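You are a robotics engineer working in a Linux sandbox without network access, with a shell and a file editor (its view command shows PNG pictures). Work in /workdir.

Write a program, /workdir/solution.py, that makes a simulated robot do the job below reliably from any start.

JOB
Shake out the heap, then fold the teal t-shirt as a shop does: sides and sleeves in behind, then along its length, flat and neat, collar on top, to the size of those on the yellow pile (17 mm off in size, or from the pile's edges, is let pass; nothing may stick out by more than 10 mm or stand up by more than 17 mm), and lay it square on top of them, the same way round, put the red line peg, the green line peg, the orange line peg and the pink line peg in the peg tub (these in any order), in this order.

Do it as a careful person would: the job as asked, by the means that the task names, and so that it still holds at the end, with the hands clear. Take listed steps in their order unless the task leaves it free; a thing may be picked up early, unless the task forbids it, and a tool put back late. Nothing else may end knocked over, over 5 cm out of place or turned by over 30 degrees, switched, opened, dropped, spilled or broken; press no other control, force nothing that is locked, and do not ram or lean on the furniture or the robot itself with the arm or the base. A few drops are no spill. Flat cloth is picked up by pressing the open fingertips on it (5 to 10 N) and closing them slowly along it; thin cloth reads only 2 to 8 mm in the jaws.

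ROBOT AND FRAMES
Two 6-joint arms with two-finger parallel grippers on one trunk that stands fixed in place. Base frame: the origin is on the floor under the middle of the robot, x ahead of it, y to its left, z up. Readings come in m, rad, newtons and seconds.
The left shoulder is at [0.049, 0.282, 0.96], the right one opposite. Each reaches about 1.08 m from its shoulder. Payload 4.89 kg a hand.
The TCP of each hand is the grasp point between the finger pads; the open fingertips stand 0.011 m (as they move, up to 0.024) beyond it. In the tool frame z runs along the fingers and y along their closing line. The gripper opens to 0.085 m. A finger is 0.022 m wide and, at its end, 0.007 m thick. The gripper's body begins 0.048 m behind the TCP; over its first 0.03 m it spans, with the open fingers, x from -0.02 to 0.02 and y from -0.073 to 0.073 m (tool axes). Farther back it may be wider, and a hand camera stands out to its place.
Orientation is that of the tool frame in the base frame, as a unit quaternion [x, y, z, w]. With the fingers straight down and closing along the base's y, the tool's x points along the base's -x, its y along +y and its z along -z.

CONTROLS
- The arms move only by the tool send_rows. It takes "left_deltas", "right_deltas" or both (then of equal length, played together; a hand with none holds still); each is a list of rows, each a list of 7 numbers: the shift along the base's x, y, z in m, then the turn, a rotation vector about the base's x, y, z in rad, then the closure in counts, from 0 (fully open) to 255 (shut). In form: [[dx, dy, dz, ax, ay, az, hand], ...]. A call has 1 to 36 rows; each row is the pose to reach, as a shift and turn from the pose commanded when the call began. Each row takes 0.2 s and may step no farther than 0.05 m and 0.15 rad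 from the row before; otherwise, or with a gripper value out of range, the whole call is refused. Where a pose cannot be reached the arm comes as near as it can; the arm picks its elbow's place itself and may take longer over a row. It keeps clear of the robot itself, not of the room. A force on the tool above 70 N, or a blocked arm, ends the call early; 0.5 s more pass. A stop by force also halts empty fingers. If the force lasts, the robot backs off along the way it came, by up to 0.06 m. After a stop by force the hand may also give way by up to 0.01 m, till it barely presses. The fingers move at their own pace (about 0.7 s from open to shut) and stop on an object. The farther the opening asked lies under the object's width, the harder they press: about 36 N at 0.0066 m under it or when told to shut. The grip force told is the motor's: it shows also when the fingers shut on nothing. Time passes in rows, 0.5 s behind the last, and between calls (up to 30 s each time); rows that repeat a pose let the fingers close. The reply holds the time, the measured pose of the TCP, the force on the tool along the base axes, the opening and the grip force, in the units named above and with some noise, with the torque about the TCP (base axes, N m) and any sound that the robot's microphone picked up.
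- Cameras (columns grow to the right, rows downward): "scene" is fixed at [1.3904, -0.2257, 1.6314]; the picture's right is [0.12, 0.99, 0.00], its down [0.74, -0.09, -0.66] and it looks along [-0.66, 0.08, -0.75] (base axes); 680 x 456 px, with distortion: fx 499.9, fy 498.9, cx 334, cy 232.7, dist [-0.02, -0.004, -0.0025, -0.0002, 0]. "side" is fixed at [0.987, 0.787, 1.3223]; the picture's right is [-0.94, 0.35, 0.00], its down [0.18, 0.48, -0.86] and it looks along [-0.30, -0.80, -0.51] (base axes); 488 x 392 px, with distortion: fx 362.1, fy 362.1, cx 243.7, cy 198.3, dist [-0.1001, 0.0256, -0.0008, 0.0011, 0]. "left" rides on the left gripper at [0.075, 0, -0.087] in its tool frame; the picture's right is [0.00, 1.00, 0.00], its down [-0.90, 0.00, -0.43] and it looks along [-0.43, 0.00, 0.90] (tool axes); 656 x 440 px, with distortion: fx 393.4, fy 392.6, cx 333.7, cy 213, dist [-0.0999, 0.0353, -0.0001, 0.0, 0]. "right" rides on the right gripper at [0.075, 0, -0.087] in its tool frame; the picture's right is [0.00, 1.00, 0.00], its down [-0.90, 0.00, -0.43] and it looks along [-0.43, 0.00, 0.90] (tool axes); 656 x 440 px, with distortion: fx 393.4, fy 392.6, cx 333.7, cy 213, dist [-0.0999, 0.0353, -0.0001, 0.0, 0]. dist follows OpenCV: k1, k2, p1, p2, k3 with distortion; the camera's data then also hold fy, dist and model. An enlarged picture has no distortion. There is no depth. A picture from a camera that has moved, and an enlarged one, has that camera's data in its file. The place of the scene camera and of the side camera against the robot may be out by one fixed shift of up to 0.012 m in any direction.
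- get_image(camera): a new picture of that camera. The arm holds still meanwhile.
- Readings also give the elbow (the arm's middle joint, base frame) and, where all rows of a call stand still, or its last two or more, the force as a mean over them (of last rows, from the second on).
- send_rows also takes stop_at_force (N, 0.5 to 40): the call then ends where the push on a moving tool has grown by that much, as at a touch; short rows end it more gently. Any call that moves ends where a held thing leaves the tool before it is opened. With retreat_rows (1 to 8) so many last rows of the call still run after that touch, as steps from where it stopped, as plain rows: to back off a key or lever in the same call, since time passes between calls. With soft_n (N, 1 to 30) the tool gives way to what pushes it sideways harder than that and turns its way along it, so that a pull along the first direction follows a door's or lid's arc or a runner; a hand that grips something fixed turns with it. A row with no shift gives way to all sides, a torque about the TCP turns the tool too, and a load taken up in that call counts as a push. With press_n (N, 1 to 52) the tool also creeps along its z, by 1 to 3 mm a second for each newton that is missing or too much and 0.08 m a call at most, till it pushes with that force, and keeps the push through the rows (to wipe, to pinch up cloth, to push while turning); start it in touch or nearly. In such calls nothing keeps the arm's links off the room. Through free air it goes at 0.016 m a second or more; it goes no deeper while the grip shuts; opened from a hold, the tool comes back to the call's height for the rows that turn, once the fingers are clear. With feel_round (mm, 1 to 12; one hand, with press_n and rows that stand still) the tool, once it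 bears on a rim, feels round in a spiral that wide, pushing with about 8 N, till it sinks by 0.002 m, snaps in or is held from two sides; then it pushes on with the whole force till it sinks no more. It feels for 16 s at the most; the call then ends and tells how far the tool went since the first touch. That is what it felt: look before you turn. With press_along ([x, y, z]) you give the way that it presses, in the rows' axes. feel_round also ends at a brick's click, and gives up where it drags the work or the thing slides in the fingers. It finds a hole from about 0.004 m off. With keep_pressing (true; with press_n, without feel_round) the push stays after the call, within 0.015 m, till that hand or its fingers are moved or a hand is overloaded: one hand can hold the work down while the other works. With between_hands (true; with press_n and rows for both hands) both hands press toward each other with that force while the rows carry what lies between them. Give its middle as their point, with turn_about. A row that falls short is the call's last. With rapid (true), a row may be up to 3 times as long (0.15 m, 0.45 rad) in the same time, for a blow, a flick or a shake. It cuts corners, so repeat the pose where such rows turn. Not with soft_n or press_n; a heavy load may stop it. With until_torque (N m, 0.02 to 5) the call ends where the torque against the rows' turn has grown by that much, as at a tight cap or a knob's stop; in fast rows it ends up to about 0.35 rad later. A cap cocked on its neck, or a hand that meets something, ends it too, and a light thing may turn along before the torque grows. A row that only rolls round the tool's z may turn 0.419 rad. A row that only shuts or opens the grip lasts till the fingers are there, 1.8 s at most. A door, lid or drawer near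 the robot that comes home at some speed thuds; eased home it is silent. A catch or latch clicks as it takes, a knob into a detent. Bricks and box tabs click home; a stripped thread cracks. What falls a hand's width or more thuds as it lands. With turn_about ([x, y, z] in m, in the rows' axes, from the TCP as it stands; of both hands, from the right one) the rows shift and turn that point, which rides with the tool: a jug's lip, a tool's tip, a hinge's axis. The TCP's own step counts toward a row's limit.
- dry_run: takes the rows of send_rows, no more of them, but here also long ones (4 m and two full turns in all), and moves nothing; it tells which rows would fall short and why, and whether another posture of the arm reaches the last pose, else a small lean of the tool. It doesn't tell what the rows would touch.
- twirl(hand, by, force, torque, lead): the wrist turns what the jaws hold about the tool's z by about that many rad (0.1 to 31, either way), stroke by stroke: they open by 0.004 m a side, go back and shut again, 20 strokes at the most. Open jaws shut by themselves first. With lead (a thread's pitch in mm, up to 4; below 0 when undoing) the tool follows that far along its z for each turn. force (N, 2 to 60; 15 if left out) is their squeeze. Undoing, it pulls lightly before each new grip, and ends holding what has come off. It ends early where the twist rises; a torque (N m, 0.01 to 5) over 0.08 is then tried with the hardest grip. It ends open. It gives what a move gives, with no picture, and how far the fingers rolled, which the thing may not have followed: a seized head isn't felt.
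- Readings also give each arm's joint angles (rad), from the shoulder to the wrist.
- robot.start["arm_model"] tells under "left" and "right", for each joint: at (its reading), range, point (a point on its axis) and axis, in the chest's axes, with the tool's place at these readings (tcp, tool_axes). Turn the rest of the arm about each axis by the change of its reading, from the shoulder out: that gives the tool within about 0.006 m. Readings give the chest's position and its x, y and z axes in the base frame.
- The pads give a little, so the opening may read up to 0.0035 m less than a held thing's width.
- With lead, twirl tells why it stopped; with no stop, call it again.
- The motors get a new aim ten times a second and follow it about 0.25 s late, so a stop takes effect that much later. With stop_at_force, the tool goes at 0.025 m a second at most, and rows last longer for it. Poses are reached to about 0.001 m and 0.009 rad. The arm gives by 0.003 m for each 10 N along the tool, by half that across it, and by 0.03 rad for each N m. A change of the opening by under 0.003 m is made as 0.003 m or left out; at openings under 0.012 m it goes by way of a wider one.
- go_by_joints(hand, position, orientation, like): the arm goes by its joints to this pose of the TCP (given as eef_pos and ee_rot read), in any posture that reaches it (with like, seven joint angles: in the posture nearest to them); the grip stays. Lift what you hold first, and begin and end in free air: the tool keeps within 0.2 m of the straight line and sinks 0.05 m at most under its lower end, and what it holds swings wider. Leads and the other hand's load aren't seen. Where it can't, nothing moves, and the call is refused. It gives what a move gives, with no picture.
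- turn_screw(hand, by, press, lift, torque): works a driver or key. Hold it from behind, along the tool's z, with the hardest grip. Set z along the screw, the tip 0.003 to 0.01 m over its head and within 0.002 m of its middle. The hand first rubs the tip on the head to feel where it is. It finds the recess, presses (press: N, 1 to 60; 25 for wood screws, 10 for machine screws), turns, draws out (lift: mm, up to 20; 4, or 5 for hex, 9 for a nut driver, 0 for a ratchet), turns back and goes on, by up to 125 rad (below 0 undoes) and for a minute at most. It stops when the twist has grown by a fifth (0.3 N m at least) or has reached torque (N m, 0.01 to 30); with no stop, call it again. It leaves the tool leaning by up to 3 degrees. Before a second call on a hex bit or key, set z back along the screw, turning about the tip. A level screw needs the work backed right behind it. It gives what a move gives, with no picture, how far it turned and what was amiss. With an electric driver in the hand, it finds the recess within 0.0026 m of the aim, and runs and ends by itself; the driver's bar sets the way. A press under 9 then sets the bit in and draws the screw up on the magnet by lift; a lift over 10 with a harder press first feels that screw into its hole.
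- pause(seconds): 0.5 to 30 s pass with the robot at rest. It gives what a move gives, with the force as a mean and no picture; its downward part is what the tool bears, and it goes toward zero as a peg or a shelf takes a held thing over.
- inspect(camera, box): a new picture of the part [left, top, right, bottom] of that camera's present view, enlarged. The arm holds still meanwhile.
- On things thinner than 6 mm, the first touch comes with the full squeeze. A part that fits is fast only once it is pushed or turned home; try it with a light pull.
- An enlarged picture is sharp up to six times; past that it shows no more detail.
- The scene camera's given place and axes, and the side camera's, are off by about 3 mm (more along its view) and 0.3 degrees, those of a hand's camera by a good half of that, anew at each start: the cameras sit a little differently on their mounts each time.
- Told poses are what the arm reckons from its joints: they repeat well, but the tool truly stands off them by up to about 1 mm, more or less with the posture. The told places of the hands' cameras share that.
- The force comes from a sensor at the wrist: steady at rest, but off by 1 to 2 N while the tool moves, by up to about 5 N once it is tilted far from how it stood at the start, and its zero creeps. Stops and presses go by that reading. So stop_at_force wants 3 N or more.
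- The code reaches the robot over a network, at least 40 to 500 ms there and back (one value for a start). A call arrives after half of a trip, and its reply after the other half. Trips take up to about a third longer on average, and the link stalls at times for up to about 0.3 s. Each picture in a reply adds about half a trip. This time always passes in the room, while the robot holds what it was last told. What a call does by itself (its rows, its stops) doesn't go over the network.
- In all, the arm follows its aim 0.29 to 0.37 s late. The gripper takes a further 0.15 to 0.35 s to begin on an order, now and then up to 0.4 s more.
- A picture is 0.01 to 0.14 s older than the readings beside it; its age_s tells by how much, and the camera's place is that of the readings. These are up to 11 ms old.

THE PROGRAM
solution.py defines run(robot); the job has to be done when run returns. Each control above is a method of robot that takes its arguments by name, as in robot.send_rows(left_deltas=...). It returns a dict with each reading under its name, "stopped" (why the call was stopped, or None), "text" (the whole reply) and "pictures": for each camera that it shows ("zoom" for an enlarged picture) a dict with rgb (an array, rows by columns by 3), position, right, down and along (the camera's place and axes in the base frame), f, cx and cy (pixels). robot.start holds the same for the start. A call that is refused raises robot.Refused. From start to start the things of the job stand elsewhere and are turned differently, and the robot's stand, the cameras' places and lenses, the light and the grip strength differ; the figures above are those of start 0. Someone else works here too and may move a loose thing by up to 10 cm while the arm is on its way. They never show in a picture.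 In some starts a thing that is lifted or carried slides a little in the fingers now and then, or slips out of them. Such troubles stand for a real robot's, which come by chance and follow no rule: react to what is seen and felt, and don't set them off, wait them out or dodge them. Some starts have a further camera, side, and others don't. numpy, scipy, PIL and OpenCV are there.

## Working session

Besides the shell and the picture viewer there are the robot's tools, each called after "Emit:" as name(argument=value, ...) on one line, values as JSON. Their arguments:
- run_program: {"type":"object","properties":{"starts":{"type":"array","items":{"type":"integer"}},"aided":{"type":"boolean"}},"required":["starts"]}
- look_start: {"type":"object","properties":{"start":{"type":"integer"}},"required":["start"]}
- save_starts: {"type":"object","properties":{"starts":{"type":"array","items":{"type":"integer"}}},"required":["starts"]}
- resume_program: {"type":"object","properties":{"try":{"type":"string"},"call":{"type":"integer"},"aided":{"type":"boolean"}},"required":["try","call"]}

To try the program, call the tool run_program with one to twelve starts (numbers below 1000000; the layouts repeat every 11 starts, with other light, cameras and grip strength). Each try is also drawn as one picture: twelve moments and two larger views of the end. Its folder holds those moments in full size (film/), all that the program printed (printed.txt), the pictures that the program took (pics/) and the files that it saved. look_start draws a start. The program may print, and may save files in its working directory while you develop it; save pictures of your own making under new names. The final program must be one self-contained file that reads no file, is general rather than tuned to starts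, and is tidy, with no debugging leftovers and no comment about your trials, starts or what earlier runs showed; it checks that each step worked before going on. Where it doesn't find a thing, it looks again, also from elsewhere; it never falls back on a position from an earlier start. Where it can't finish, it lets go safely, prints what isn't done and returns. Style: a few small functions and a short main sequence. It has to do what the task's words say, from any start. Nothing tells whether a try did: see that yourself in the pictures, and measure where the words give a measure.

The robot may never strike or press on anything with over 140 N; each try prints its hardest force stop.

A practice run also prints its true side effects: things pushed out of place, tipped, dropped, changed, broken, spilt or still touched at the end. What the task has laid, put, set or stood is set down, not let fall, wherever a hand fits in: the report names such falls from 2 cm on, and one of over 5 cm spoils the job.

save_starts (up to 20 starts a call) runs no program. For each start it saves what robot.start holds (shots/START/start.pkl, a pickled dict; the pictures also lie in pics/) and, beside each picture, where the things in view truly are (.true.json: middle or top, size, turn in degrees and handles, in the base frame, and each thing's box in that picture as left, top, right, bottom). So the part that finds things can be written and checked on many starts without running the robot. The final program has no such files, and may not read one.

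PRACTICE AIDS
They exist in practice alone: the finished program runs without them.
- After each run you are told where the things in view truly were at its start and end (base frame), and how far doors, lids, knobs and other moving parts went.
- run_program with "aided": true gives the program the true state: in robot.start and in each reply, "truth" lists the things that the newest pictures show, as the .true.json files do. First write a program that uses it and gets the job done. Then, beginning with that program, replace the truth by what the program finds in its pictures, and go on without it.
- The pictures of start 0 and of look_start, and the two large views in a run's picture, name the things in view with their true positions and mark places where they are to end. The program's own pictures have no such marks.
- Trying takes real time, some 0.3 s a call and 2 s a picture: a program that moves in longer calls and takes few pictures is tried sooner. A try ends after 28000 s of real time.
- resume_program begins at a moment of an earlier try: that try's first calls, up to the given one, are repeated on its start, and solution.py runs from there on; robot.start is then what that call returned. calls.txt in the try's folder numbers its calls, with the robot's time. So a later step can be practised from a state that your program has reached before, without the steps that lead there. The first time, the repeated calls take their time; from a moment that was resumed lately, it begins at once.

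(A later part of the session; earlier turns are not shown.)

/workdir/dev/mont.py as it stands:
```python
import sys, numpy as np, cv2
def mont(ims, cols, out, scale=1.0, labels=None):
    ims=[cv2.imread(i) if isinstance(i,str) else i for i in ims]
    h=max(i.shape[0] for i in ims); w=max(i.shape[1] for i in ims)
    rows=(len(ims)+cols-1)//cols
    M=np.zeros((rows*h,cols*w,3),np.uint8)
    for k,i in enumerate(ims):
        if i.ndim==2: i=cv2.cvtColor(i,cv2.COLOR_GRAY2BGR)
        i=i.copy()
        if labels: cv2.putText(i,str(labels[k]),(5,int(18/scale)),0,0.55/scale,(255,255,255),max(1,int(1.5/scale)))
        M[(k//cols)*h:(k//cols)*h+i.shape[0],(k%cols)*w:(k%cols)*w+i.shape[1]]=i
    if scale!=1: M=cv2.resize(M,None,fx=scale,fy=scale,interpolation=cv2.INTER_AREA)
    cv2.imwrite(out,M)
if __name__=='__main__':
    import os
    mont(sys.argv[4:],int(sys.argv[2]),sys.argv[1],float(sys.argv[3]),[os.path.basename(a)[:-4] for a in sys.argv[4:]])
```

View /workdir/v/a.png

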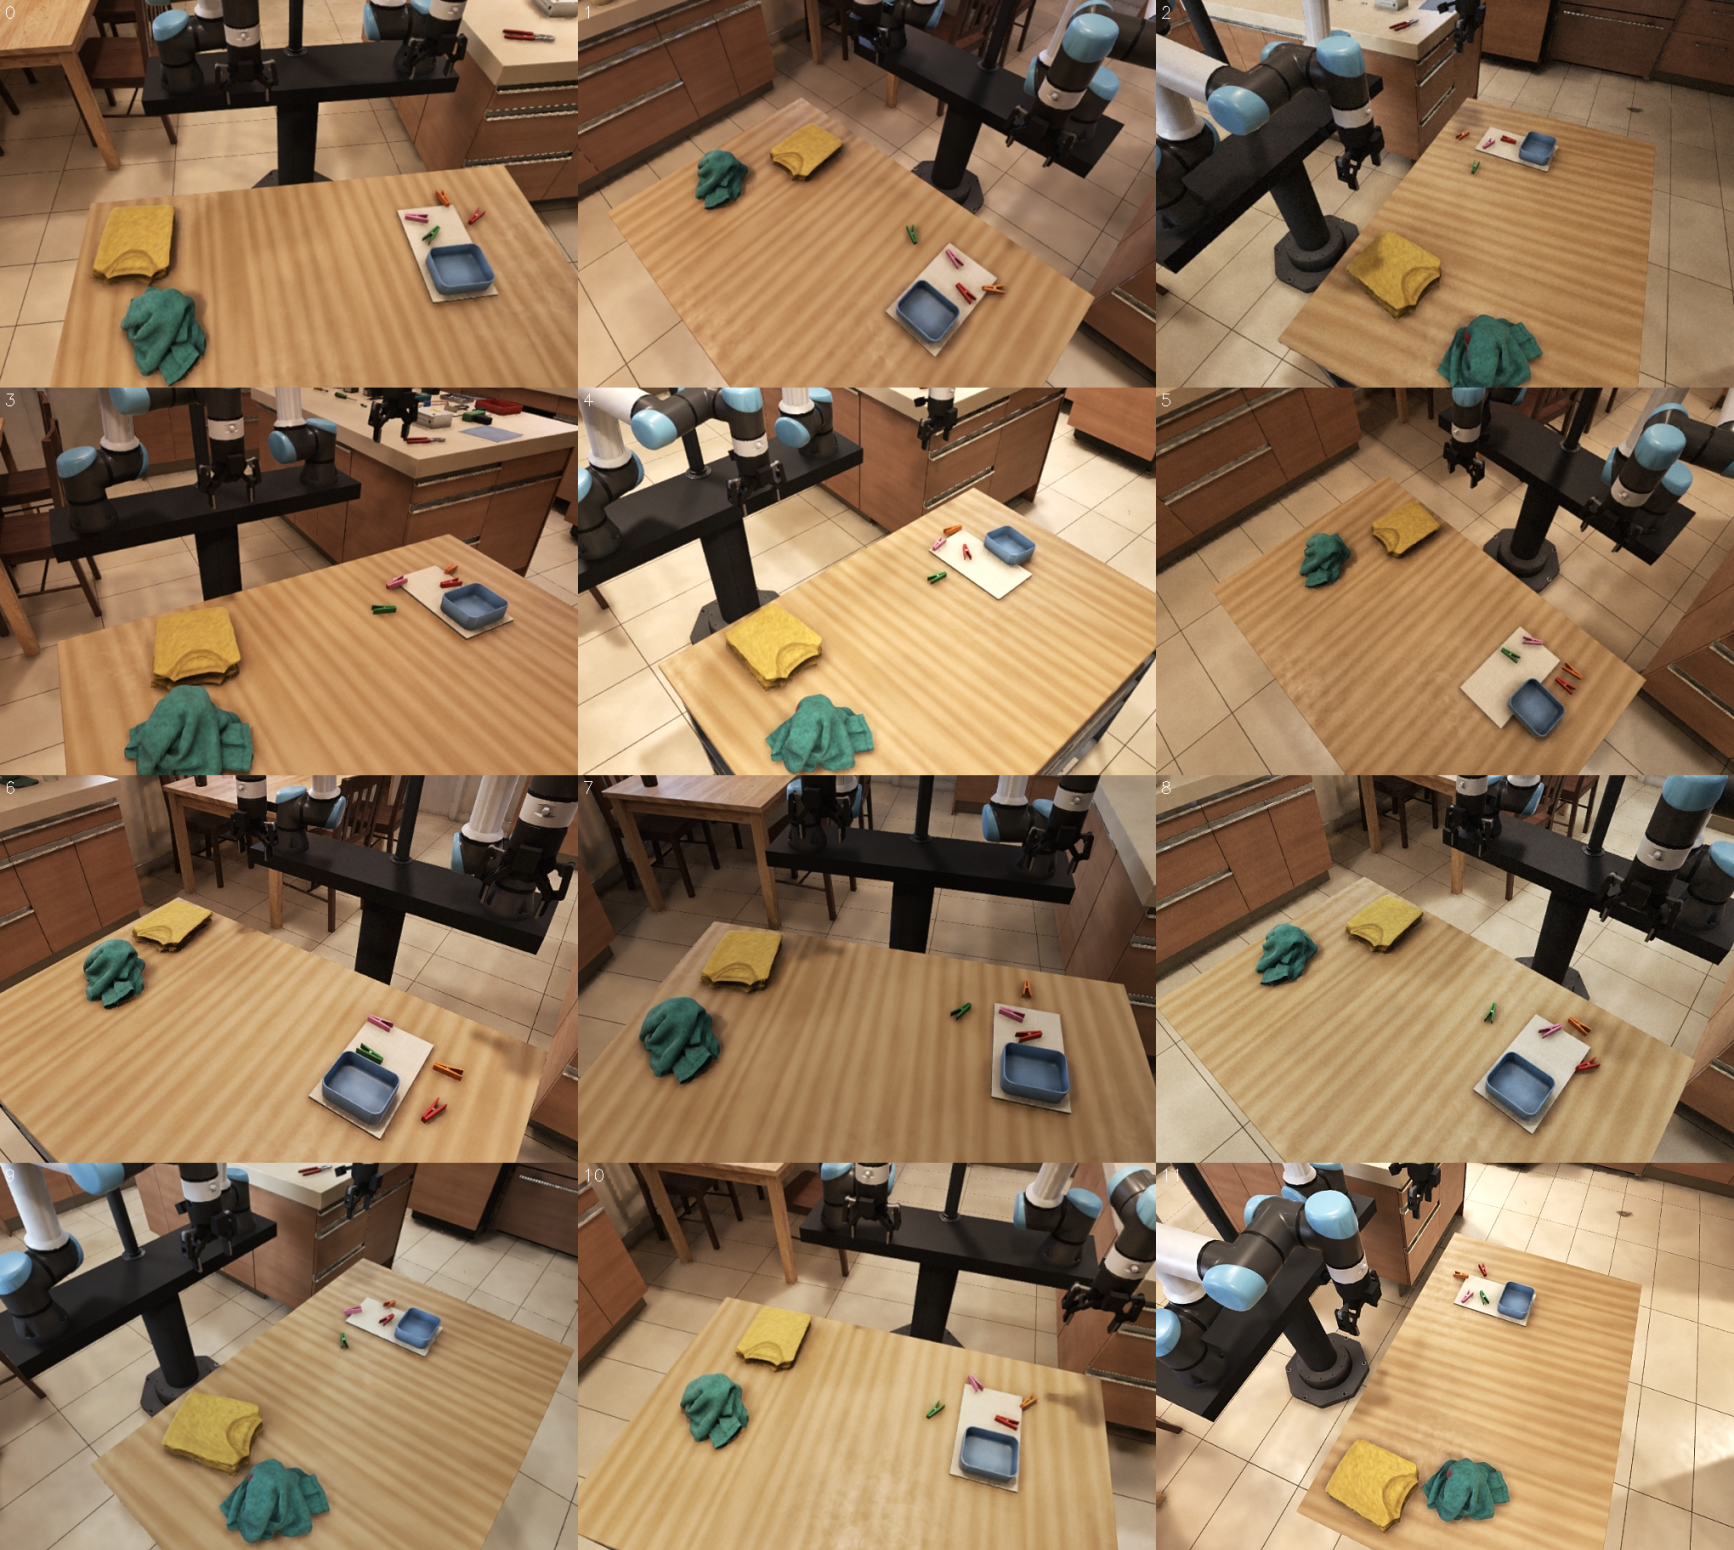

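```bash
cd /workdir; python3 - <<'E'
import json,pickle,glob,os
import numpy as np
names=set()
for i in range(20):
    T={}
    for f in glob.glob(f'shots/{i}/pics/*.true.json'):
        for t in json.load(open(f))['things']: T[t['name']]=t
    names|=set(T)
    t=T['teal t-shirt']; c=np.array(t['centre'])
    print(i,c,(np.array(t['own_corners'])-c)[:,:2].round(3).tolist(),(np.array(t['neck'])-c).round(3))
    if i in(1,8): 
        for n in T:
            if 'peg' not in n or 'tub' in n: print(T[n])
print(names)
E
cat > dev/geo.py <<'E'
import numpy as np, cv2
def project(p,P):
    P=np.asarray(P,float); d=P-p['position']
    z=d@p['along']; x=d@p['right']/z; y=d@p['down']/z
    k=p.get('dist'); 
    if k is not None:
        r2=x*x+y*y; s=1+k[0]*r2+k[1]*r2*r2+k[4]*r2**3
        x,y=x*s+2*k[2]*x*y+k[3]*(r2+2*x*x), y*s+k[2]*(r2+2*y*y)+2*k[3]*x*y
    return np.stack([x*p['f']+p['cx'],y*p.get('fy',p['f'])+p['cy']],-1)
def ortho(p,z=0.74,x0=0.4,x1=1.5,y0=-0.8,y1=0.9,res=0.002):
    xs=np.arange(x1,x0,-res); ys=np.arange(y1,y0,-res)
    X,Y=np.meshgrid(xs,ys,indexing='ij')
    uv=project(p,np.stack([X,Y,np.full_like(X,z)],-1)).astype(np.float32)
    return cv2.remap(p['rgb'][...,::-1].copy(),uv[...,0],uv[...,1],cv2.INTER_CUBIC)
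def grid(im,x0=0.4,x1=1.5,y0=-0.8,y1=0.9,res=0.002,step=0.1):
    for x in np.arange(np.ceil(x0/step)*step,x1,step):
        r=int((x1-x)/res); cv2.line(im,(0,r),(im.shape[1],r),(255,255,255),1); cv2.putText(im,f'{x:.2f}',(2,r-2),0,0.4,(0,0,255),1)
    for y in np.arange(np.ceil(y0/step)*step,y1,step):
        c=int((y1-y)/res); cv2.line(im,(c,0),(c,im.shape[0]),(255,255,255),1); cv2.putText(im,f'{y:.2f}',(c+2,12),0,0.4,(0,0,255),1)
    return im
E
python3 - <<'E'
import sys,pickle; sys.path.insert(0,'dev')
from geo import *; from mont import *
ims=[]
for i in (11,1,2,4,6,9):
    d=pickle.load(open(f'shots/{i}/start.pkl','rb'))
    ims.append(grid(ortho(d['pictures']['scene'])))
mont(ims,2,'v/a.png',1,[11,1,2,4,6,9])
E
```

```text
0 [ 0.958 -0.439  0.772] [[-0.017, -0.077], [-0.005, -0.005], [0.108, 0.022], [-0.088, -0.032]] [ 0.044  0.075 -0.027]
1 [ 1.018 -0.317  0.772] [[0.02, -0.077], [-0.002, -0.007], [0.087, 0.068], [-0.064, -0.069]] [ 0.006  0.087 -0.027]
{'name': 'teal t-shirt', 'centre': [1.018, -0.317, 0.772], 'corners': [[1.042, -0.211, 0.742], [0.935, -0.406, 0.743], [0.988, -0.426, 0.744], [1.124, -0.247, 0.748]], 'top_z': 0.851, 'own_corners': [[1.038, -0.394, 0.741], [1.016, -0.324, 0.741], [1.105, -0.249, 0.741], [0.954, -0.386, 0.741]], 'lies_open': 0.2, 'neck': [1.024, -0.23, 0.745]}
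{'name': 'tub', 'top': [0.905, 0.45, 0.752], 'size': [0.124, 0.104], 'yaw': -90.0}
{'name': 'folded yellow t-shirt', 'centre': [0.752, -0.204, 0.75], 'size': [0.189, 0.229, 0.021], 'yaw': -89.0, 'tilt': 0, 'foot_top_z': [0.74, 0.761]}
{'name': 'cream laundry board', 'centre': [0.83, 0.45, 0.744], 'size': [0.16, 0.28, 0.008], 'yaw': -90.0, 'tilt': 0, 'foot_top_z': [0.74, 0.748], 'box': [292, 226, 430, 395]}
2 [ 1.022 -0.39   0.772] [[0.011, -0.078], [-0.003, -0.007], [0.095, 0.057], [-0.072, -0.06]] [ 0.017  0.086 -0.027]
3 [ 0.959 -0.361  0.772] [[0.025, -0.076], [-0.002, -0.008], [0.083, 0.072], [-0.06, -0.073]] [ 0.001  0.086 -0.027]
4 [ 0.982 -0.281  0.772] [[0.024, -0.076], [-0.002, -0.008], [0.083, 0.072], [-0.061, -0.073]] [ 0.001  0.086 -0.027]
5 [ 0.988 -0.285  0.772] [[0.003, -0.079], [-0.004, -0.007], [0.099, 0.048], [-0.078, -0.054]] [ 0.023  0.084 -0.027]
6 [ 0.965 -0.367  0.772] [[0.03, -0.074], [-0.001, -0.008], [0.078, 0.078], [-0.055, -0.077]] [-0.005  0.086 -0.027]
7 [ 1.012 -0.407  0.772] [[0.016, -0.078], [-0.002, -0.008], [0.091, 0.063], [-0.068, -0.066]] [ 0.011  0.086 -0.027]
8 [ 0.993 -0.476  0.772] [[-0.001, -0.08], [-0.004, -0.007], [0.102, 0.042], [-0.081, -0.05]] [ 0.028  0.082 -0.027]
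{'name': 'teal t-shirt', 'centre': [0.993, -0.476, 0.772], 'corners': [[1.044, -0.381, 0.742], [0.889, -0.54, 0.743], [0.935, -0.573, 0.744], [1.114, -0.437, 0.748]], 'top_z': 0.851, 'own_corners': [[0.992, -0.556, 0.741], [0.989, -0.483, 0.741], [1.095, -0.434, 0.741], [0.912, -0.526, 0.741]], 'lies_open': 0.2, 'neck': [1.021, -0.394, 0.745]}
{'name': 'tub', 'top': [0.905, 0.3, 0.752], 'size': [0.124, 0.104], 'yaw': -90.0}
{'name': 'folded yellow t-shirt', 'centre': [0.709, -0.35, 0.75], 'size': [0.189, 0.229, 0.021], 'yaw': -88.0, 'tilt': 0, 'foot_top_z': [0.74, 0.761]}
{'name': 'cream laundry board', 'centre': [0.83, 0.3, 0.744], 'size': [0.16, 0.28, 0.008], 'yaw': -90.0, 'tilt': 0, 'foot_top_z': [0.74, 0.748], 'box': [244, 156, 386, 345]}
{'name': 'peg tub', 'centre': [0.905, 0.3, 0.77], 'size': [0.13, 0.11, 0.045], 'yaw': -90.0, 'tilt': 0, 'foot_top_z': [0.748, 0.793], 'box': [263, 279, 370, 365]}
9 [ 0.951 -0.343  0.772] [[0.019, -0.077], [-0.002, -0.007], [0.089, 0.066], [-0.066, -0.067]] [ 0.008  0.087 -0.027]
10 [ 0.968 -0.463  0.772] [[0.016, -0.078], [-0.002, -0.008], [0.091, 0.063], [-0.068, -0.066]] [ 0.011  0.086 -0.027]
11 [ 0.958 -0.439  0.772] [[-0.017, -0.077], [-0.005, -0.005], [0.108, 0.022], [-0.088, -0.032]] [ 0.044  0.075 -0.027]
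12 [ 1.018 -0.317  0.772] [[0.02, -0.077], [-0.002, -0.007], [0.087, 0.068], [-0.064, -0.069]] [ 0.006  0.087 -0.027]
13 [ 1.022 -0.39   0.772] [[0.011, -0.078], [-0.003, -0.007], [0.095, 0.057], [-0.072, -0.06]] [ 0.017  0.086 -0.027]
14 [ 0.959 -0.361  0.772] [[0.025, -0.076], [-0.002, -0.008], [0.083, 0.072], [-0.06, -0.073]] [ 0.001  0.086 -0.027]
15 [ 0.982 -0.281  0.772] [[0.024, -0.076], [-0.002, -0.008], [0.083, 0.072], [-0.061, -0.073]] [ 0.001  0.086 -0.027]
16 [ 0.988 -0.285  0.772] [[0.003, -0.079], [-0.004, -0.007], [0.099, 0.048], [-0.078, -0.054]] [ 0.023  0.084 -0.027]
17 [ 0.965 -0.367  0.772] [[0.03, -0.074], [-0.001, -0.008], [0.078, 0.078], [-0.055, -0.077]] [-0.005  0.086 -0.027]
18 [ 1.012 -0.407  0.772] [[0.016, -0.078], [-0.002, -0.008], [0.091, 0.063], [-0.068, -0.066]] [ 0.011  0.086 -0.027]
19 [ 0.993 -0.476  0.772] [[-0.001, -0.08], [-0.004, -0.007], [0.102, 0.042], [-0.081, -0.05]] [ 0.028  0.082 -0.027]
{'folded yellow t-shirt', 'orange line peg', 'peg tub', 'teal t-shirt', 'pink line peg', 'red line peg', 'tub', 'green line peg', 'cream laundry board'}
```

View /workdir/v/a.png

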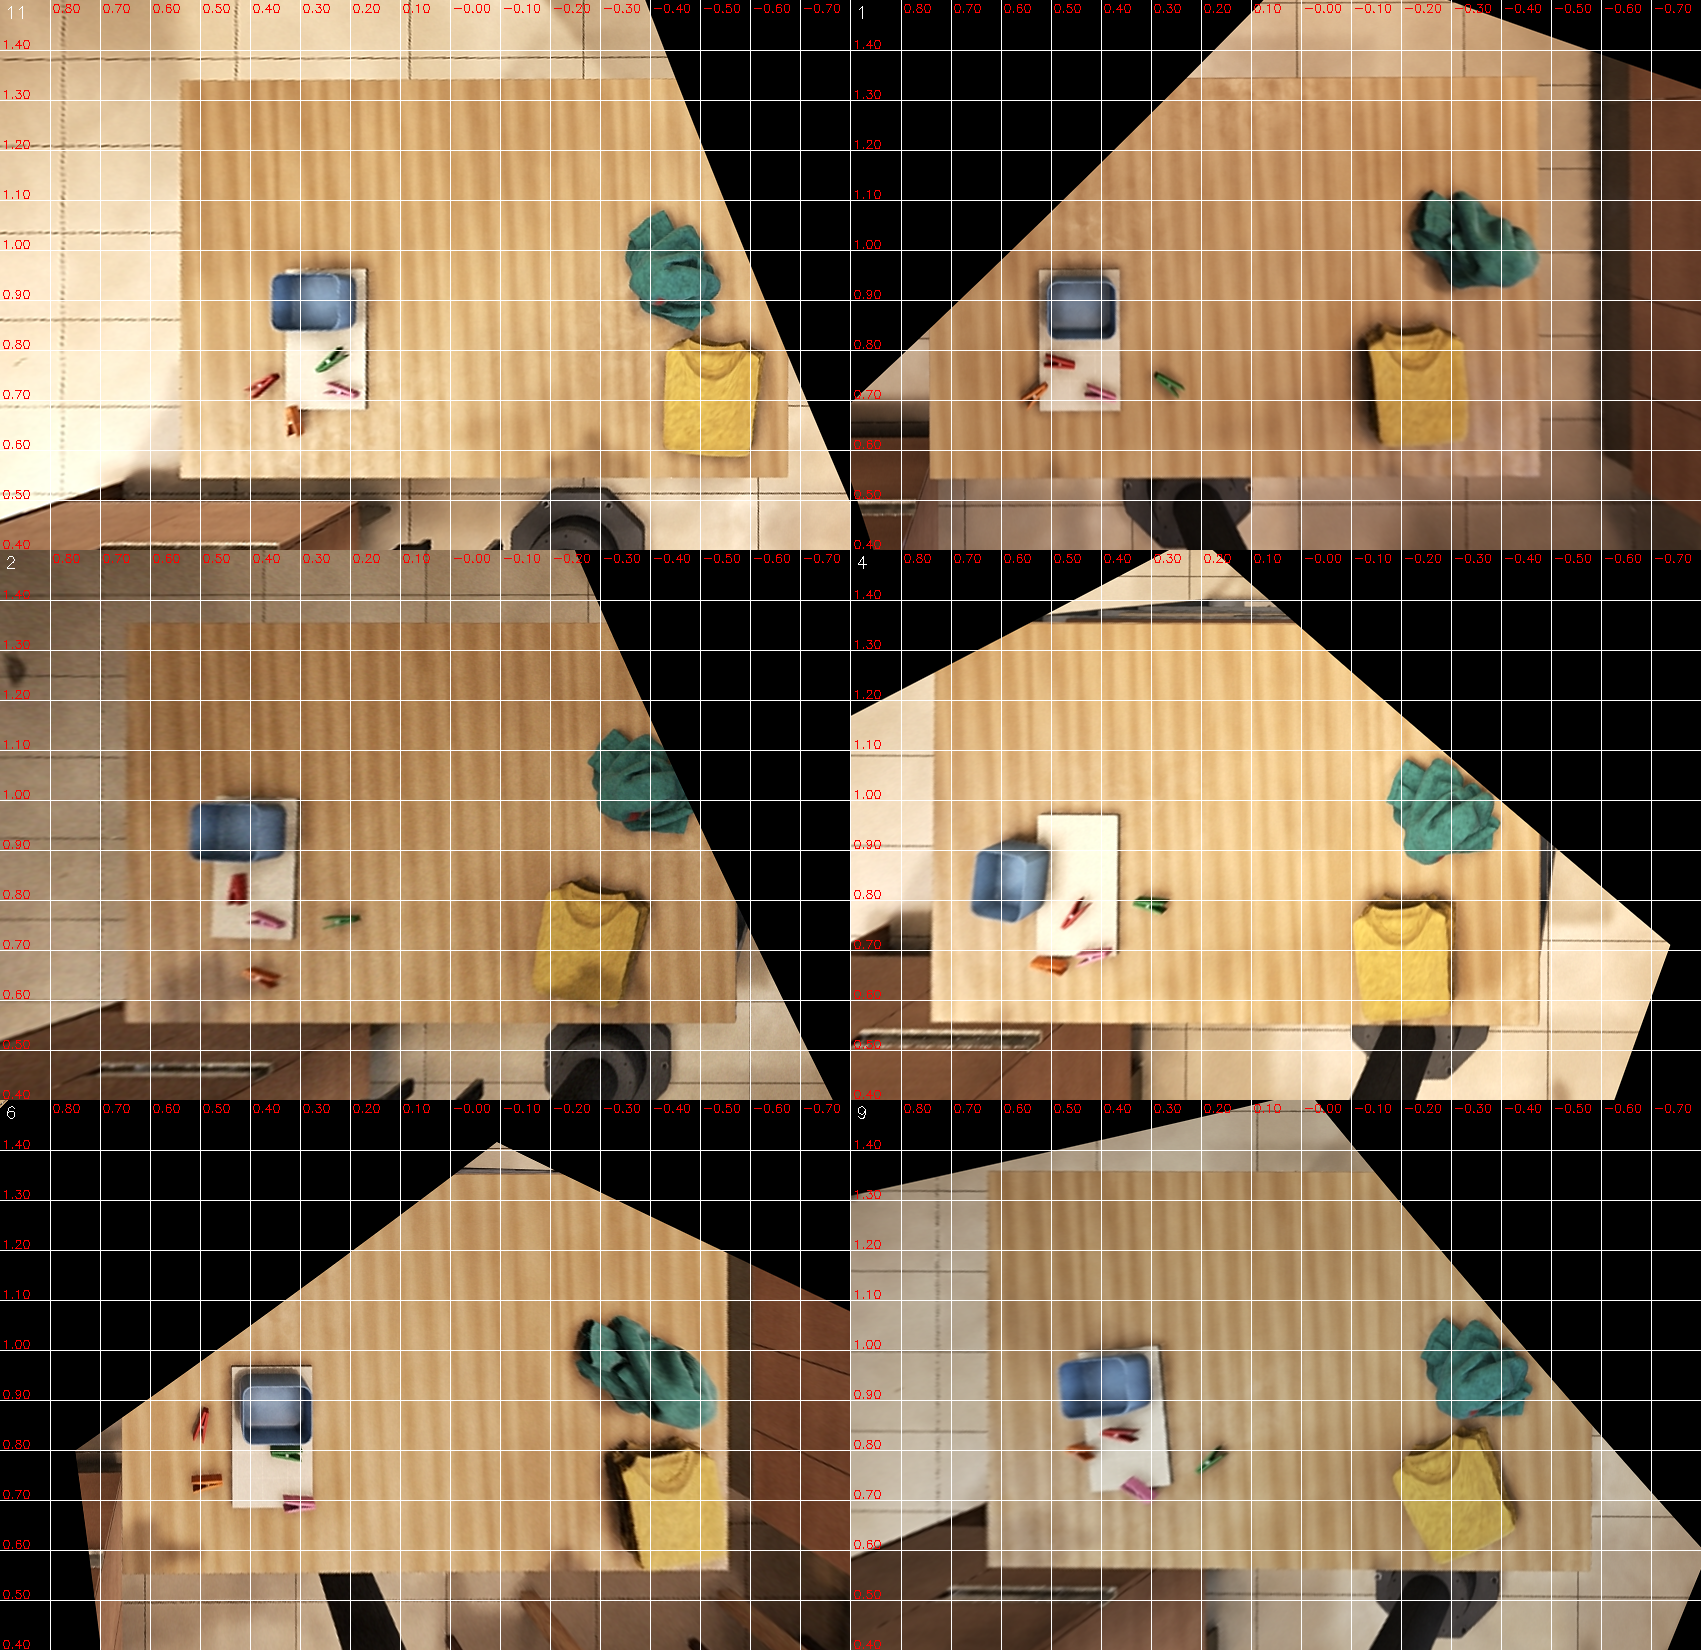

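```bash
cd /workdir; cat > dev/lib.py <<'E'
import time, numpy as np, cv2
from scipy.spatial.transform import Rotation as Rot, Slerp
DOWN=Rot.from_quat([0,1,0,0])
def ori(yaw=0,tilt=0,toward=0):
    """fingers down, turned by yaw (deg) about z, then leaned so the fingers point 'toward' (deg) by tilt"""
    a=np.radians(toward)
    return Rot.from_rotvec(np.radians(tilt)*np.array([np.sin(a),-np.cos(a),0]))*Rot.from_euler('z',yaw,degrees=True)*DOWN
class Bot:
    def __init__(s,robot,grip=None):
        s.r=robot; s.last=robot.start; s.grip=grip or {h:(0 if robot.start[h+'_width']>0.03 else 255) for h in('left','right')}; s.t0=time.time()
    def pos(s,h): return np.array(s.last[h+'_eef_pos'])
    def rot(s,h): return Rot.from_quat(s.last[h+'_ee_rot'])
    def send(s,**k):
        t=time.time(); t0=s.last['t']
        s.last=s.r.send_rows(**k)
        L=s.last
        print(f"[t={L['t']:.1f} dt={L['t']-t0:.1f} real={time.time()-t:.1f}] L {np.round(L['left_eef_pos'],3)} w={L['left_width']:.4f} F={L['left_contact_force']} R {np.round(L['right_eef_pos'],3)} w={L['right_width']:.4f} F={L['right_contact_force']} stop={L['stopped']} pics={list(L.get('pictures',{}))}",flush=True)
        return L
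    def rows(s,poses,**k):
        """poses: {hand:[(pos,rot,grip)...]} absolute"""
        n=len(next(iter(poses.values())))
        base={h:(s.pos(h),s.rot(h)) for h in poses}
        for i in range(0,n,36):
            a={}
            for h,ps in poses.items():
                p0,r0=base[h]
                a[h+'_deltas']=[[*map(float,p-p0),*map(float,(r*r0.inv()).as_rotvec()),int(round(g))] for p,r,g in ps[i:i+36]]
                e=ps[min(i+35,n-1)]; base[h]=(e[0],e[1]); s.grip[h]=e[2]
            L=s.send(**a,**k)
            if L['stopped']: break
        return L
    def path(s,ways,step=0.04,turn=0.13,hold=0,**k):
        """ways: list of {hand:(pos,rot,grip)}; None keeps"""
        hands={h for w in ways for h in w if h in('left','right')}
        cur={h:(s.pos(h),s.rot(h),s.grip[h]) for h in hands}; out={h:[] for h in hands}
        for w in ways:
            nx={}
            for h in hands:
                t=tuple(w.get(h,()))+(None,)*3
                nx[h]=(cur[h][0] if t[0] is None else np.array(t[0],float),cur[h][1] if t[1] is None else t[1],cur[h][2] if t[2] is None else t[2])
            n=max([w.get('n',1)]+[int(np.ceil(max(np.linalg.norm(nx[h][0]-cur[h][0])/w.get('step',step),(nx[h][1]*cur[h][1].inv()).magnitude()/turn))) for h in hands])
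            for h in hands:
                rv=(nx[h][1]*cur[h][1].inv()).as_rotvec()
                for i in range(1,n+1):
                    u=i/n; out[h].append((cur[h][0]+(nx[h][0]-cur[h][0])*u,Rot.from_rotvec(rv*u)*cur[h][1],cur[h][2]+(nx[h][2]-cur[h][2])*u))
            cur=nx
        for h in hands: out[h]+=[cur[h]]*hold
        return s.rows(out,**k)
    def go(s,h,p=None,r=None,g=None,n=1,**k): return s.path([{h:(p,r,g),'n':n}],**k)
    def pic(s,cam):
        t=time.time(); L=s.r.get_image(camera=cam); print('pic',cam,round(time.time()-t,1)); s.truth=L.get('truth'); return L['pictures'][cam]
    def shirt(s,L=None):
        for t in ((L or {}).get('truth') or s.truth or []):
            if t['name'].startswith('teal'): return t
E
cat > solution.py <<'E'
import sys,os
sys.path.insert(0,'/workdir/dev')
from lib import *
def run(robot):
    print(os.getcwd(),os.listdir('.'),[m for m in dir(robot) if m[0]!='_'])
    b=Bot(robot); b.truth=robot.start['truth']
    c=np.array(b.shirt()['centre']); print(b.shirt())
    L=b.path([{'right':([c[0]-0.16,c[1],1.05],ori(0,0)),'left':([0.6,0.3,1.1],ori())}]); print(L['text'])
    b.pic('right')
    b.go('right',[0.6,-0.45,1.08]); b.pic('right')
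    b.path([{'right':([c[0]-0.05,c[1],0.95],ori(0,20))}]); b.pic('right')
    b.path([{'right':([c[0]-0.02,c[1],0.81],)}],step=0.02)
    b.go('right',g=255,n=6,hold=2)
    b.path([{'right':([c[0]-0.05,c[1],1.25],)},{'right':([0.85,-0.1,1.25],)}])
    b.pic('scene'); print(b.shirt()); b.pic('side')
    L=robot.pause(seconds=2); print(L['text'])
    b.pic('scene'); print(b.shirt())
E
```

```text
(no output)
```

Emit:
run_program(starts=[0], aided=true)

```text
start 0: the program ran to its end; ended at 48 s after 13 calls; force stops 0; side effects: kid tee is still touched; picture: runs/002_start0/film.png
truly, at the start (base frame, m): teal t-shirt middle [0.958, -0.439, 0.772], its own corners (two of the hem, then the upper outer ends) [[0.941, -0.516, 0.741], [0.953, -0.444, 0.741], [1.066, -0.417, 0.741], [0.87, -0.471, 0.741]], the middle of its top edge [1.002, -0.364, 0.745], 21% lying open; red line peg middle [0.74, 0.374, 0.748], turned 36.0 degrees; tub top [0.905, 0.25, 0.752], turned -90.0 degrees; green line peg middle [0.788, 0.231, 0.756], turned -141.0 degrees; orange line peg middle [0.669, 0.309, 0.753], turned 90.0 degrees; pink line peg middle [0.728, 0.21, 0.756], turned -15.0 degrees; cream laundry board middle [0.83, 0.25, 0.744], turned -90.0 degrees
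truly, at the end (base frame, m): teal t-shirt middle [0.875, -0.141, 1.152], its own corners (two of the hem, then the upper outer ends) [[0.881, -0.182, 1.066], [0.88, -0.146, 1.117], [0.941, -0.106, 1.067], [0.813, -0.176, 1.004]], the middle of its top edge [0.893, -0.106, 1.081], 12% lying open; red line peg middle [0.74, 0.374, 0.748], turned 36.0 degrees; tub top [0.905, 0.25, 0.752], turned -90.0 degrees; green line peg middle [0.788, 0.231, 0.756], turned -141.0 degrees; orange line peg middle [0.669, 0.309, 0.753], turned 90.0 degrees; pink line peg middle [0.728, 0.21, 0.756], turned -15.0 degrees; cream laundry board middle [0.83, 0.25, 0.744], turned -90.0 degrees
 allow a turn about the tool's z of: [2.967, -2.967]
right joints allow a turn about the tool's z of: [3.142, -2.793]
chest position: [-0.0, -0.0, 0.9599]
chest axes: [[1.0, 0.0, -0.0001], [0.0, 1.0, 0.0], [0.0001, 0.0, 1.0]]
pic right 1.2
[t=5.3 dt=2.5 real=2.7] L [0.6 0.3 1.1] w=0.0852 F=[-0.1, 0.0, -0.1] R [ 0.599 -0.45   1.079] w=0.0852 F=[-0.4, -0.1, 0.0] stop=None pics=[]
pic right 1.7
[t=8.4 dt=3.1 real=3.4] L [0.6 0.3 1.1] w=0.0852 F=[0.2, 0.2, -0.5] R [ 0.909 -0.439  0.95 ] w=0.0852 F=[-0.6, -1.0, 0.2] stop=None pics=[]
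pic right 1.5
[t=11.5 dt=3.1 real=7.4] L [0.6 0.3 1.1] w=0.0852 F=[0.1, 0.1, 0.1] R [ 0.938 -0.439  0.81 ] w=0.0852 F=[-0.6, -1.3, 0.2] stop=None pics=[]
[t=38.5 dt=27.0 real=187.8] L [0.6 0.3 1.1] w=0.0852 F=[-0.1, 0.0, -0.1] R [ 0.938 -0.439  0.81 ] w=0.0077 F=[-0.6, -1.2, 0.2] stop=None pics=[]
[t=43.7 dt=5.2 real=40.9] L [0.6 0.3 1.1] w=0.0852 F=[0.0, -0.2, -0.2] R [ 0.855 -0.138  1.248] w=0.0077 F=[-0.5, -1.2, -0.8] stop=None pics=[]
pic scene 3.5
{'name': 'teal t-shirt', 'centre': [0.875, -0.135, 1.152], 'corners': [[0.946, -0.081, 1.079], [0.804, -0.104, 1.047], [0.865, -0.21, 1.145], [0.957, -0.17, 1.121]], 'top_z': 1.266, 'own_corners': [[0.885, -0.17, 1.064], [0.879, -0.139, 1.117], [0.941, -0.095, 1.07], [0.82, -0.155, 1.003]], 'lies_open': 0.11, 'neck': [0.893, -0.097, 1.084]}
pic side 2.7
t: 47.2
left_eef_pos: [0.5998, 0.3, 1.0999]
left_ee_rot: [0.0, 1.0, 0.0, 0.0]
left_contact_force: [0.0, -0.1, -0.2]
left_mean force: [-0.02, -0.03, -0.17]
left_wrist_torque: [0.02, 0.0, 0.01]
left_width: 0.0852
left_gripper_force: 0.1
left_joint angles: [-0.026, 0.108, 0.0, 1.566, 1.674, 1.571, -0.026]
left_elbow: [0.1058, 0.414, 1.3819]
right_eef_pos: [0.8549, -0.1383, 1.2486]
right_ee_rot: [0.0, 0.985, 0.0, 0.174]
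right_contact_force: [-0.3, -1.2, -1.0]
right_mean force: [-0.39, -1.1, -0.88]
right_wrist_torque: [0.2, -0.06, 0.05]
right_width: 0.0077
right_gripper_force: 13.6
right_joint angles: [0.201, 0.93, 0.0, 0.021, 1.293, 1.641, 0.188]
right_elbow: [0.3919, -0.3452, 1.214]
chest position: [-0.0001, -0.0, 0.9599]
chest axes: [[1.0, 0.0, 0.0], [0.0, 1.0, 0.0], [0.0, 0.0, 1.0]]
pic scene 3.1
{'name': 'teal t-shirt', 'centre': [0.875, -0.141, 1.152], 'corners': [[0.931, -0.083, 1.078], [0.804, -0.122, 1.043], [0.817, -0.197, 1.013], [0.954, -0.18, 1.121]], 'top_z': 1.265, 'own_corners': [[0.881, -0.183, 1.066], [0.88, -0.146, 1.117], [0.941, -0.107, 1.067], [0.812, -0.18, 1.005]], 'lies_open': 0.12, 'neck': [0.893, -0.108, 1.081]}
```

```bash
cd /workdir; ls -R runs | head -60; head -c 2500 runs/002_start0/printed.txt; cat runs/002_start0/calls.txt | cut -c1-200
```

```text
runs:
002_start0

runs/002_start0:
calls.txt
film
film.png
pics
printed.txt
solution.py

runs/002_start0/film:
00_0s.png
01_5s.png
02_5s.png
03_11s.png
04_39s.png
05_39s.png
06_44s.png
07_44s.png
08_44s.png
09_47s.png
10_47s.png
11_48s.png

runs/002_start0/pics:
000_left.json
000_left.png
000_right.json
000_right.png
000_scene.json
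000_scene.png
000_side.json
000_side.png
002_right.json
002_right.png
005_right.json
005_right.png
007_right.json
007_right.png
014_scene.json
014_scene.png
015_side.json
015_side.png
017_scene.json
017_scene.png
/workdir/runs/002_start0 ['.link', 'solution.py', 'printed.txt', 'pics'] ['Refused', 'start']
{'name': 'teal t-shirt', 'centre': [0.958, -0.439, 0.772], 'corners': [[1.026, -0.355, 0.742], [0.849, -0.47, 0.745], [0.882, -0.522, 0.744], [1.084, -0.424, 0.748]], 'top_z': 0.851, 'own_corners': [[0.941, -0.516, 0.741], [0.953, -0.444, 0.741], [1.066, -0.417, 0.741], [0.87, -0.471, 0.741]], 'lies_open': 0.21, 'neck': [1.002, -0.364, 0.745]}
[t=2.8 dt=2.8 real=3.9] L [0.6 0.3 1.1] w=0.0852 F=[0.4, -0.2, -0.5] R [ 0.798 -0.439  1.05 ] w=0.0852 F=[-0.6, 0.6, 0.0] stop=None pics=[]
t: 2.8
left_eef_pos: [0.5998, 0.3002, 1.0999]
left_ee_rot: [0.0, 1.0, 0.0, 0.0]
left_contact_force: [0.4, -0.2, -0.5]
left_wrist_torque: [0.03, 0.05, 0.0]
left_width: 0.0852
left_gripper_force: 0.0
left_joint angles: [-0.026, 0.108, 0.0, 1.564, 1.674, 1.571, -0.026]
left_elbow: [0.1058, 0.414, 1.3819]
right_eef_pos: [0.7984, -0.439, 1.0504]
right_ee_rot: [0.001, 1.0, 0.001, 0.0]
right_contact_force: [-0.6, 0.6, 0.0]
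right_wrist_torque: [-0.08, -0.09, 0.0]
right_width: 0.0852
right_gripper_force: 0.0
right_joint angles: [-0.209, 0.586, 0.0, 1.04, 1.625, 1.569, -0.208]
right_elbow: [0.292, -0.4621, 1.314]
left joints allow a turn about the tool's z of: [2.967, -2.967]
right joints allow a turn about the tool's z of: [3.142, -2.793]
chest position: [-0.0, -0.0, 0.9599]
chest axes: [[1.0, 0.0, -0.0001], [0.0, 1.0, 0.0], [0.0001, 0.0, 1.0]]
pic right 1.2
[t=5.3 dt=2.5 real=2.7] L [0.6 0.3 1.1] w=0.0852 F=[-0.1, 0.0, -0.1] R [ 0.599 -0.45   1.079] w=0.0852 F=[-0.4, -0.1, 0.0] stop=None pics=[]
pic right 1.7
[t=8.4 dt=3.1 real=3.4] L [0.6 0.3 1.1] w=0.0852 F=[0.2, 0.2, -0.5] R [ 0.909 -0.439  0.95 ] w=0.0852 F=[-0.6, -1.0, 0.2] stop=None pics=[]
pic right 1.5
[t=11.5 dt=3.1 real=7.4] L [0.6 0.3 1.1] w=0.0852 F=[0.1, 0.1, 0.1] R [ 0.938 -0.439  0.81 ] w=0.0852 F=[-0.6, -1.3, 0.2] stop=None pics=[]
[t=38.5 dt=27.0 real=187.8] L [0.6 0.3 1.1] w=0.0852 F=[-0.1, 0.0, -0.1] R [ 0.938 -0.439  0.81 ] w=0.0077 F=[-0.6, -1.2, 0.2] stop=None pics=[]
[t=43.7 dt=5.2 real=40.9] L [0.6 0.3 1.1] w=0.0852 F=[0.0, -0.2, -0.2] R [ 0.855 -0.138  1.248] w=0.0077 F=[-0.5, -1.2, -0.8] stop=None pics=[]
pic scene 3.5
{'name': 'teal t-shirt', 'centre': [0.875, -0.135, 1.152], 'corners': [[0.946, -0.081, 1.079], [0.804, -0.104, 1.047], [0.865, -0.21, 1.145], [0.957, -0.17, 1.121]], 'top_z': 1.266, 'own_corners': [[0.885, -0.17, 1.064], [0.879, -0.139, 1.117], [0.941, -0.095, 1.07], [0.82, -0.155, 1.003]], 'lies_open': 01 2.8 s send_rows
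2 3.0 s get_image
3 5.3 s send_rows
4 5.5 s get_image
5 8.4 s send_rows
6 8.8 s get_image
7 11.5 s send_rows
8 38.5 s send_rows
9 43.7 s send_rows
10 43.9 s get_image
11 44.3 s get_image
12 47.2 s pause
13 47.5 s get_image
```

View /workdir/runs/002_start0/film.png

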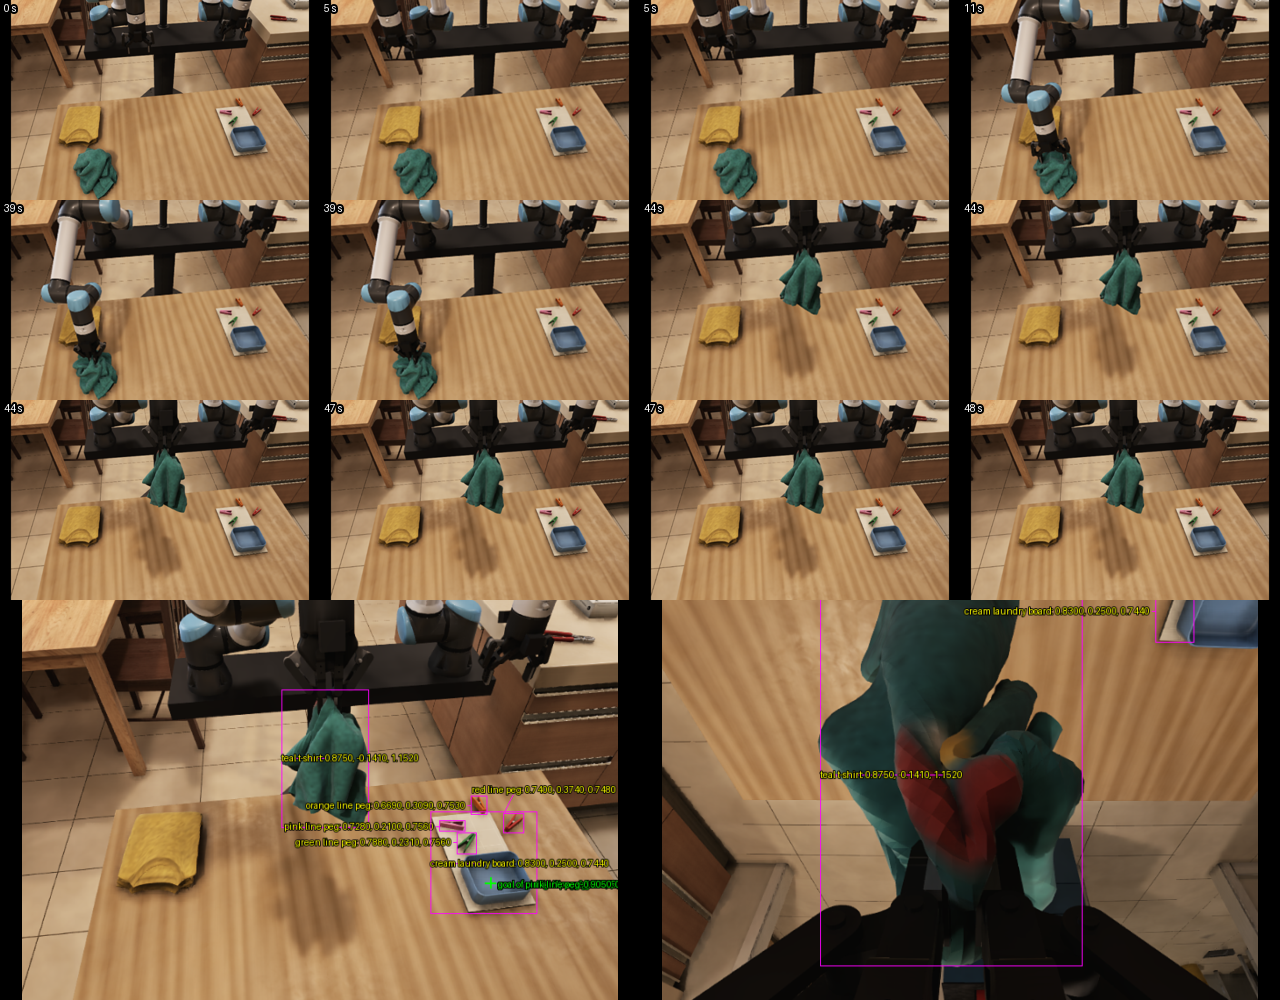

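```bash
cd /workdir; R=runs/002_start0/pics; python3 dev/mont.py v/a.png 2 1 $R/002_right.png $R/005_right.png $R/007_right.png $R/015_side.png; ls -la --time-style=full-iso runs/002_start0 runs/002_start0/pics | cut -c30-; python3 -c "import mujoco; print(mujoco.__version__)"; lscpu | head -20
```

```text
096 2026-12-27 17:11:38.853797255 +0000 .
096 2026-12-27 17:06:24.565785768 +0000 ..
241 1970-01-01 00:00:00.000000000 +0000 calls.txt
096 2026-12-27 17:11:38.841797254 +0000 film
677 1970-01-01 00:00:00.000000000 +0000 film.png
096 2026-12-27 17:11:02.919909817 +0000 pics
702 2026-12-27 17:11:02.929795942 +0000 printed.txt
818 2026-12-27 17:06:24.571822528 +0000 solution.py



96 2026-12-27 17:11:02.919909817 +0000 .
96 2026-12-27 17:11:38.853797255 +0000 ..
73 1970-01-01 00:00:00.000000000 +0000 000_left.json
68 1970-01-01 00:00:00.000000000 +0000 000_left.png
72 1970-01-01 00:00:00.000000000 +0000 000_right.json
56 1970-01-01 00:00:00.000000000 +0000 000_right.png
75 1970-01-01 00:00:00.000000000 +0000 000_scene.json
30 1970-01-01 00:00:00.000000000 +0000 000_scene.png
74 1970-01-01 00:00:00.000000000 +0000 000_side.json
31 1970-01-01 00:00:00.000000000 +0000 000_side.png
72 1970-01-01 00:00:00.000000000 +0000 002_right.json
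87 1970-01-01 00:00:00.000000000 +0000 002_right.png
74 1970-01-01 00:00:00.000000000 +0000 005_right.json
76 1970-01-01 00:00:00.000000000 +0000 005_right.png
74 1970-01-01 00:00:00.000000000 +0000 007_right.json
51 1970-01-01 00:00:00.000000000 +0000 007_right.png
75 1970-01-01 00:00:00.000000000 +0000 014_scene.json
31 1970-01-01 00:00:00.000000000 +0000 014_scene.png
74 1970-01-01 00:00:00.000000000 +0000 015_side.json
47 1970-01-01 00:00:00.000000000 +0000 015_side.png
75 1970-01-01 00:00:00.000000000 +0000 017_scene.json
18 1970-01-01 00:00:00.000000000 +0000 017_scene.png
3.10.0bash: lscpu: command not found
```

View /workdir/v/a.png

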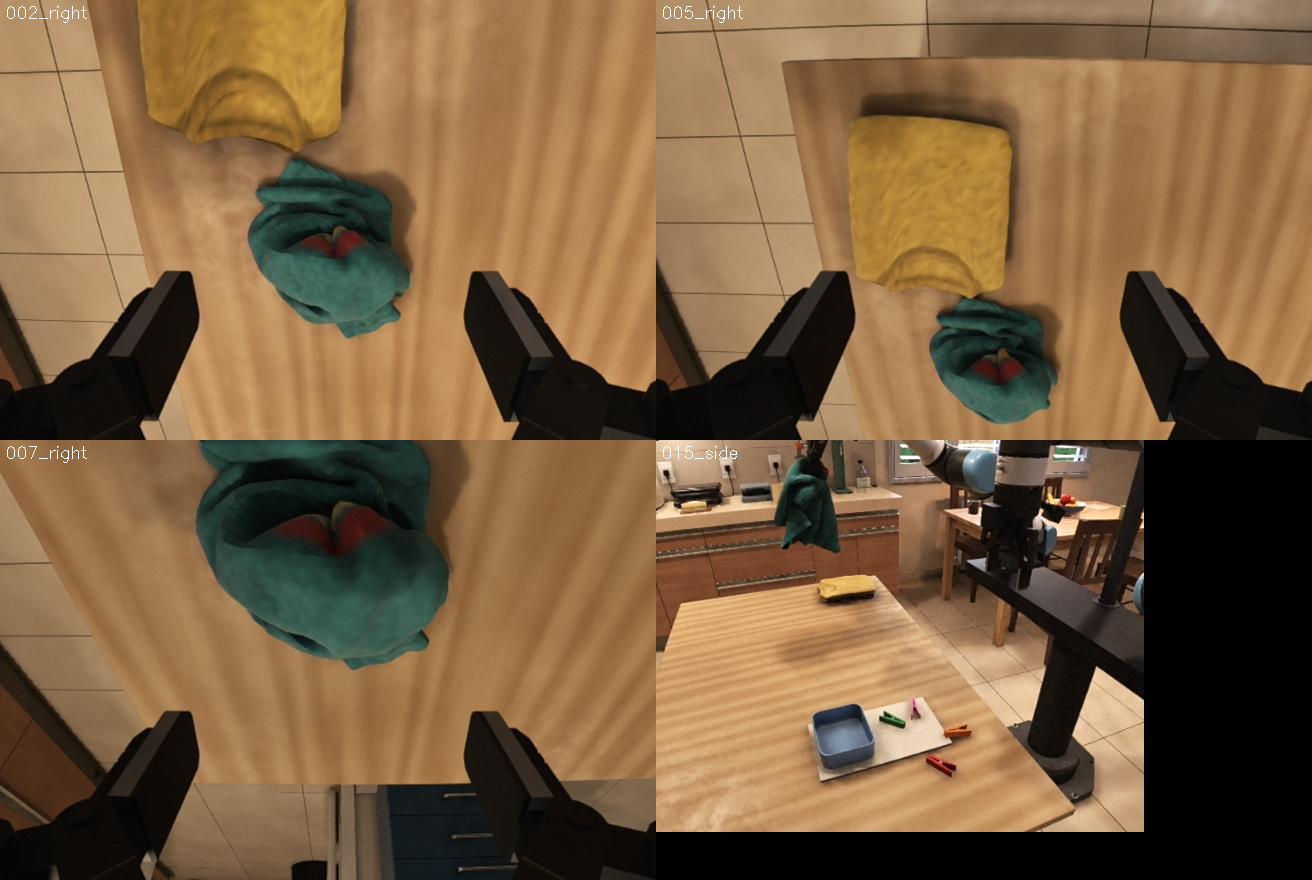

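```bash
cd /workdir; cat > solution.py <<'E'
import sys,os
sys.path.insert(0,'/workdir/dev')
from lib import *
def run(robot):
    st=int(os.getcwd().split('start')[-1]); print(time.strftime('%X'))
    b=Bot(robot); b.truth=robot.start['truth']
    S=b.shirt(); c=np.array(S['centre']); k=np.array(S['own_corners'][3]); print(S)
    d=(c-k)[:2]; d/=np.linalg.norm(d); p=k[:2]+d*0.015
    yaw=np.degrees(np.arctan2(d[1],d[0]))-90
    print(yaw)
    R=ori(yaw,10)
    b.path([{'right':([*p,0.92],R,130),'left':([0.55,0.35,1.1],ori())},{'right':([*p,0.775],)}],step=0.05)
    b.pic('right')
    b.path([{'right':([*p,0.745],)}],step=0.01,stop_at_force=4)
    z=[0]*6
    if st==0: b.send(right_deltas=[z+[130],z+[255]],press_n=7)
    if st==1: b.send(right_deltas=[z+[130]]+[[0.0003*i,0,0,0,0,0,130+25*i] for i in range(1,6)]+[[0.0018,0,0,0,0,0,255]],press_n=7)
    if st==2: b.send(right_deltas=[[0,0,0.0005*i,0,0,0,130+25*i] for i in range(1,6)])
    if st==3: b.send(right_deltas=[z+[130+25*i] for i in range(1,6)],press_n=7)
    b.grip['right']=255
    print(b.last['text'])
    b.pic('right')
    b.path([{'right':([*p,0.95],)},{'right':([0.8,-0.2,1.2],ori(0,10))},{'right':([0.75,-0.05,1.38],)}],step=0.05)
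    b.pic('scene'); print(b.shirt()); b.pic('side')
    print(time.strftime('%X'))
E
```

```text
(no output)
```

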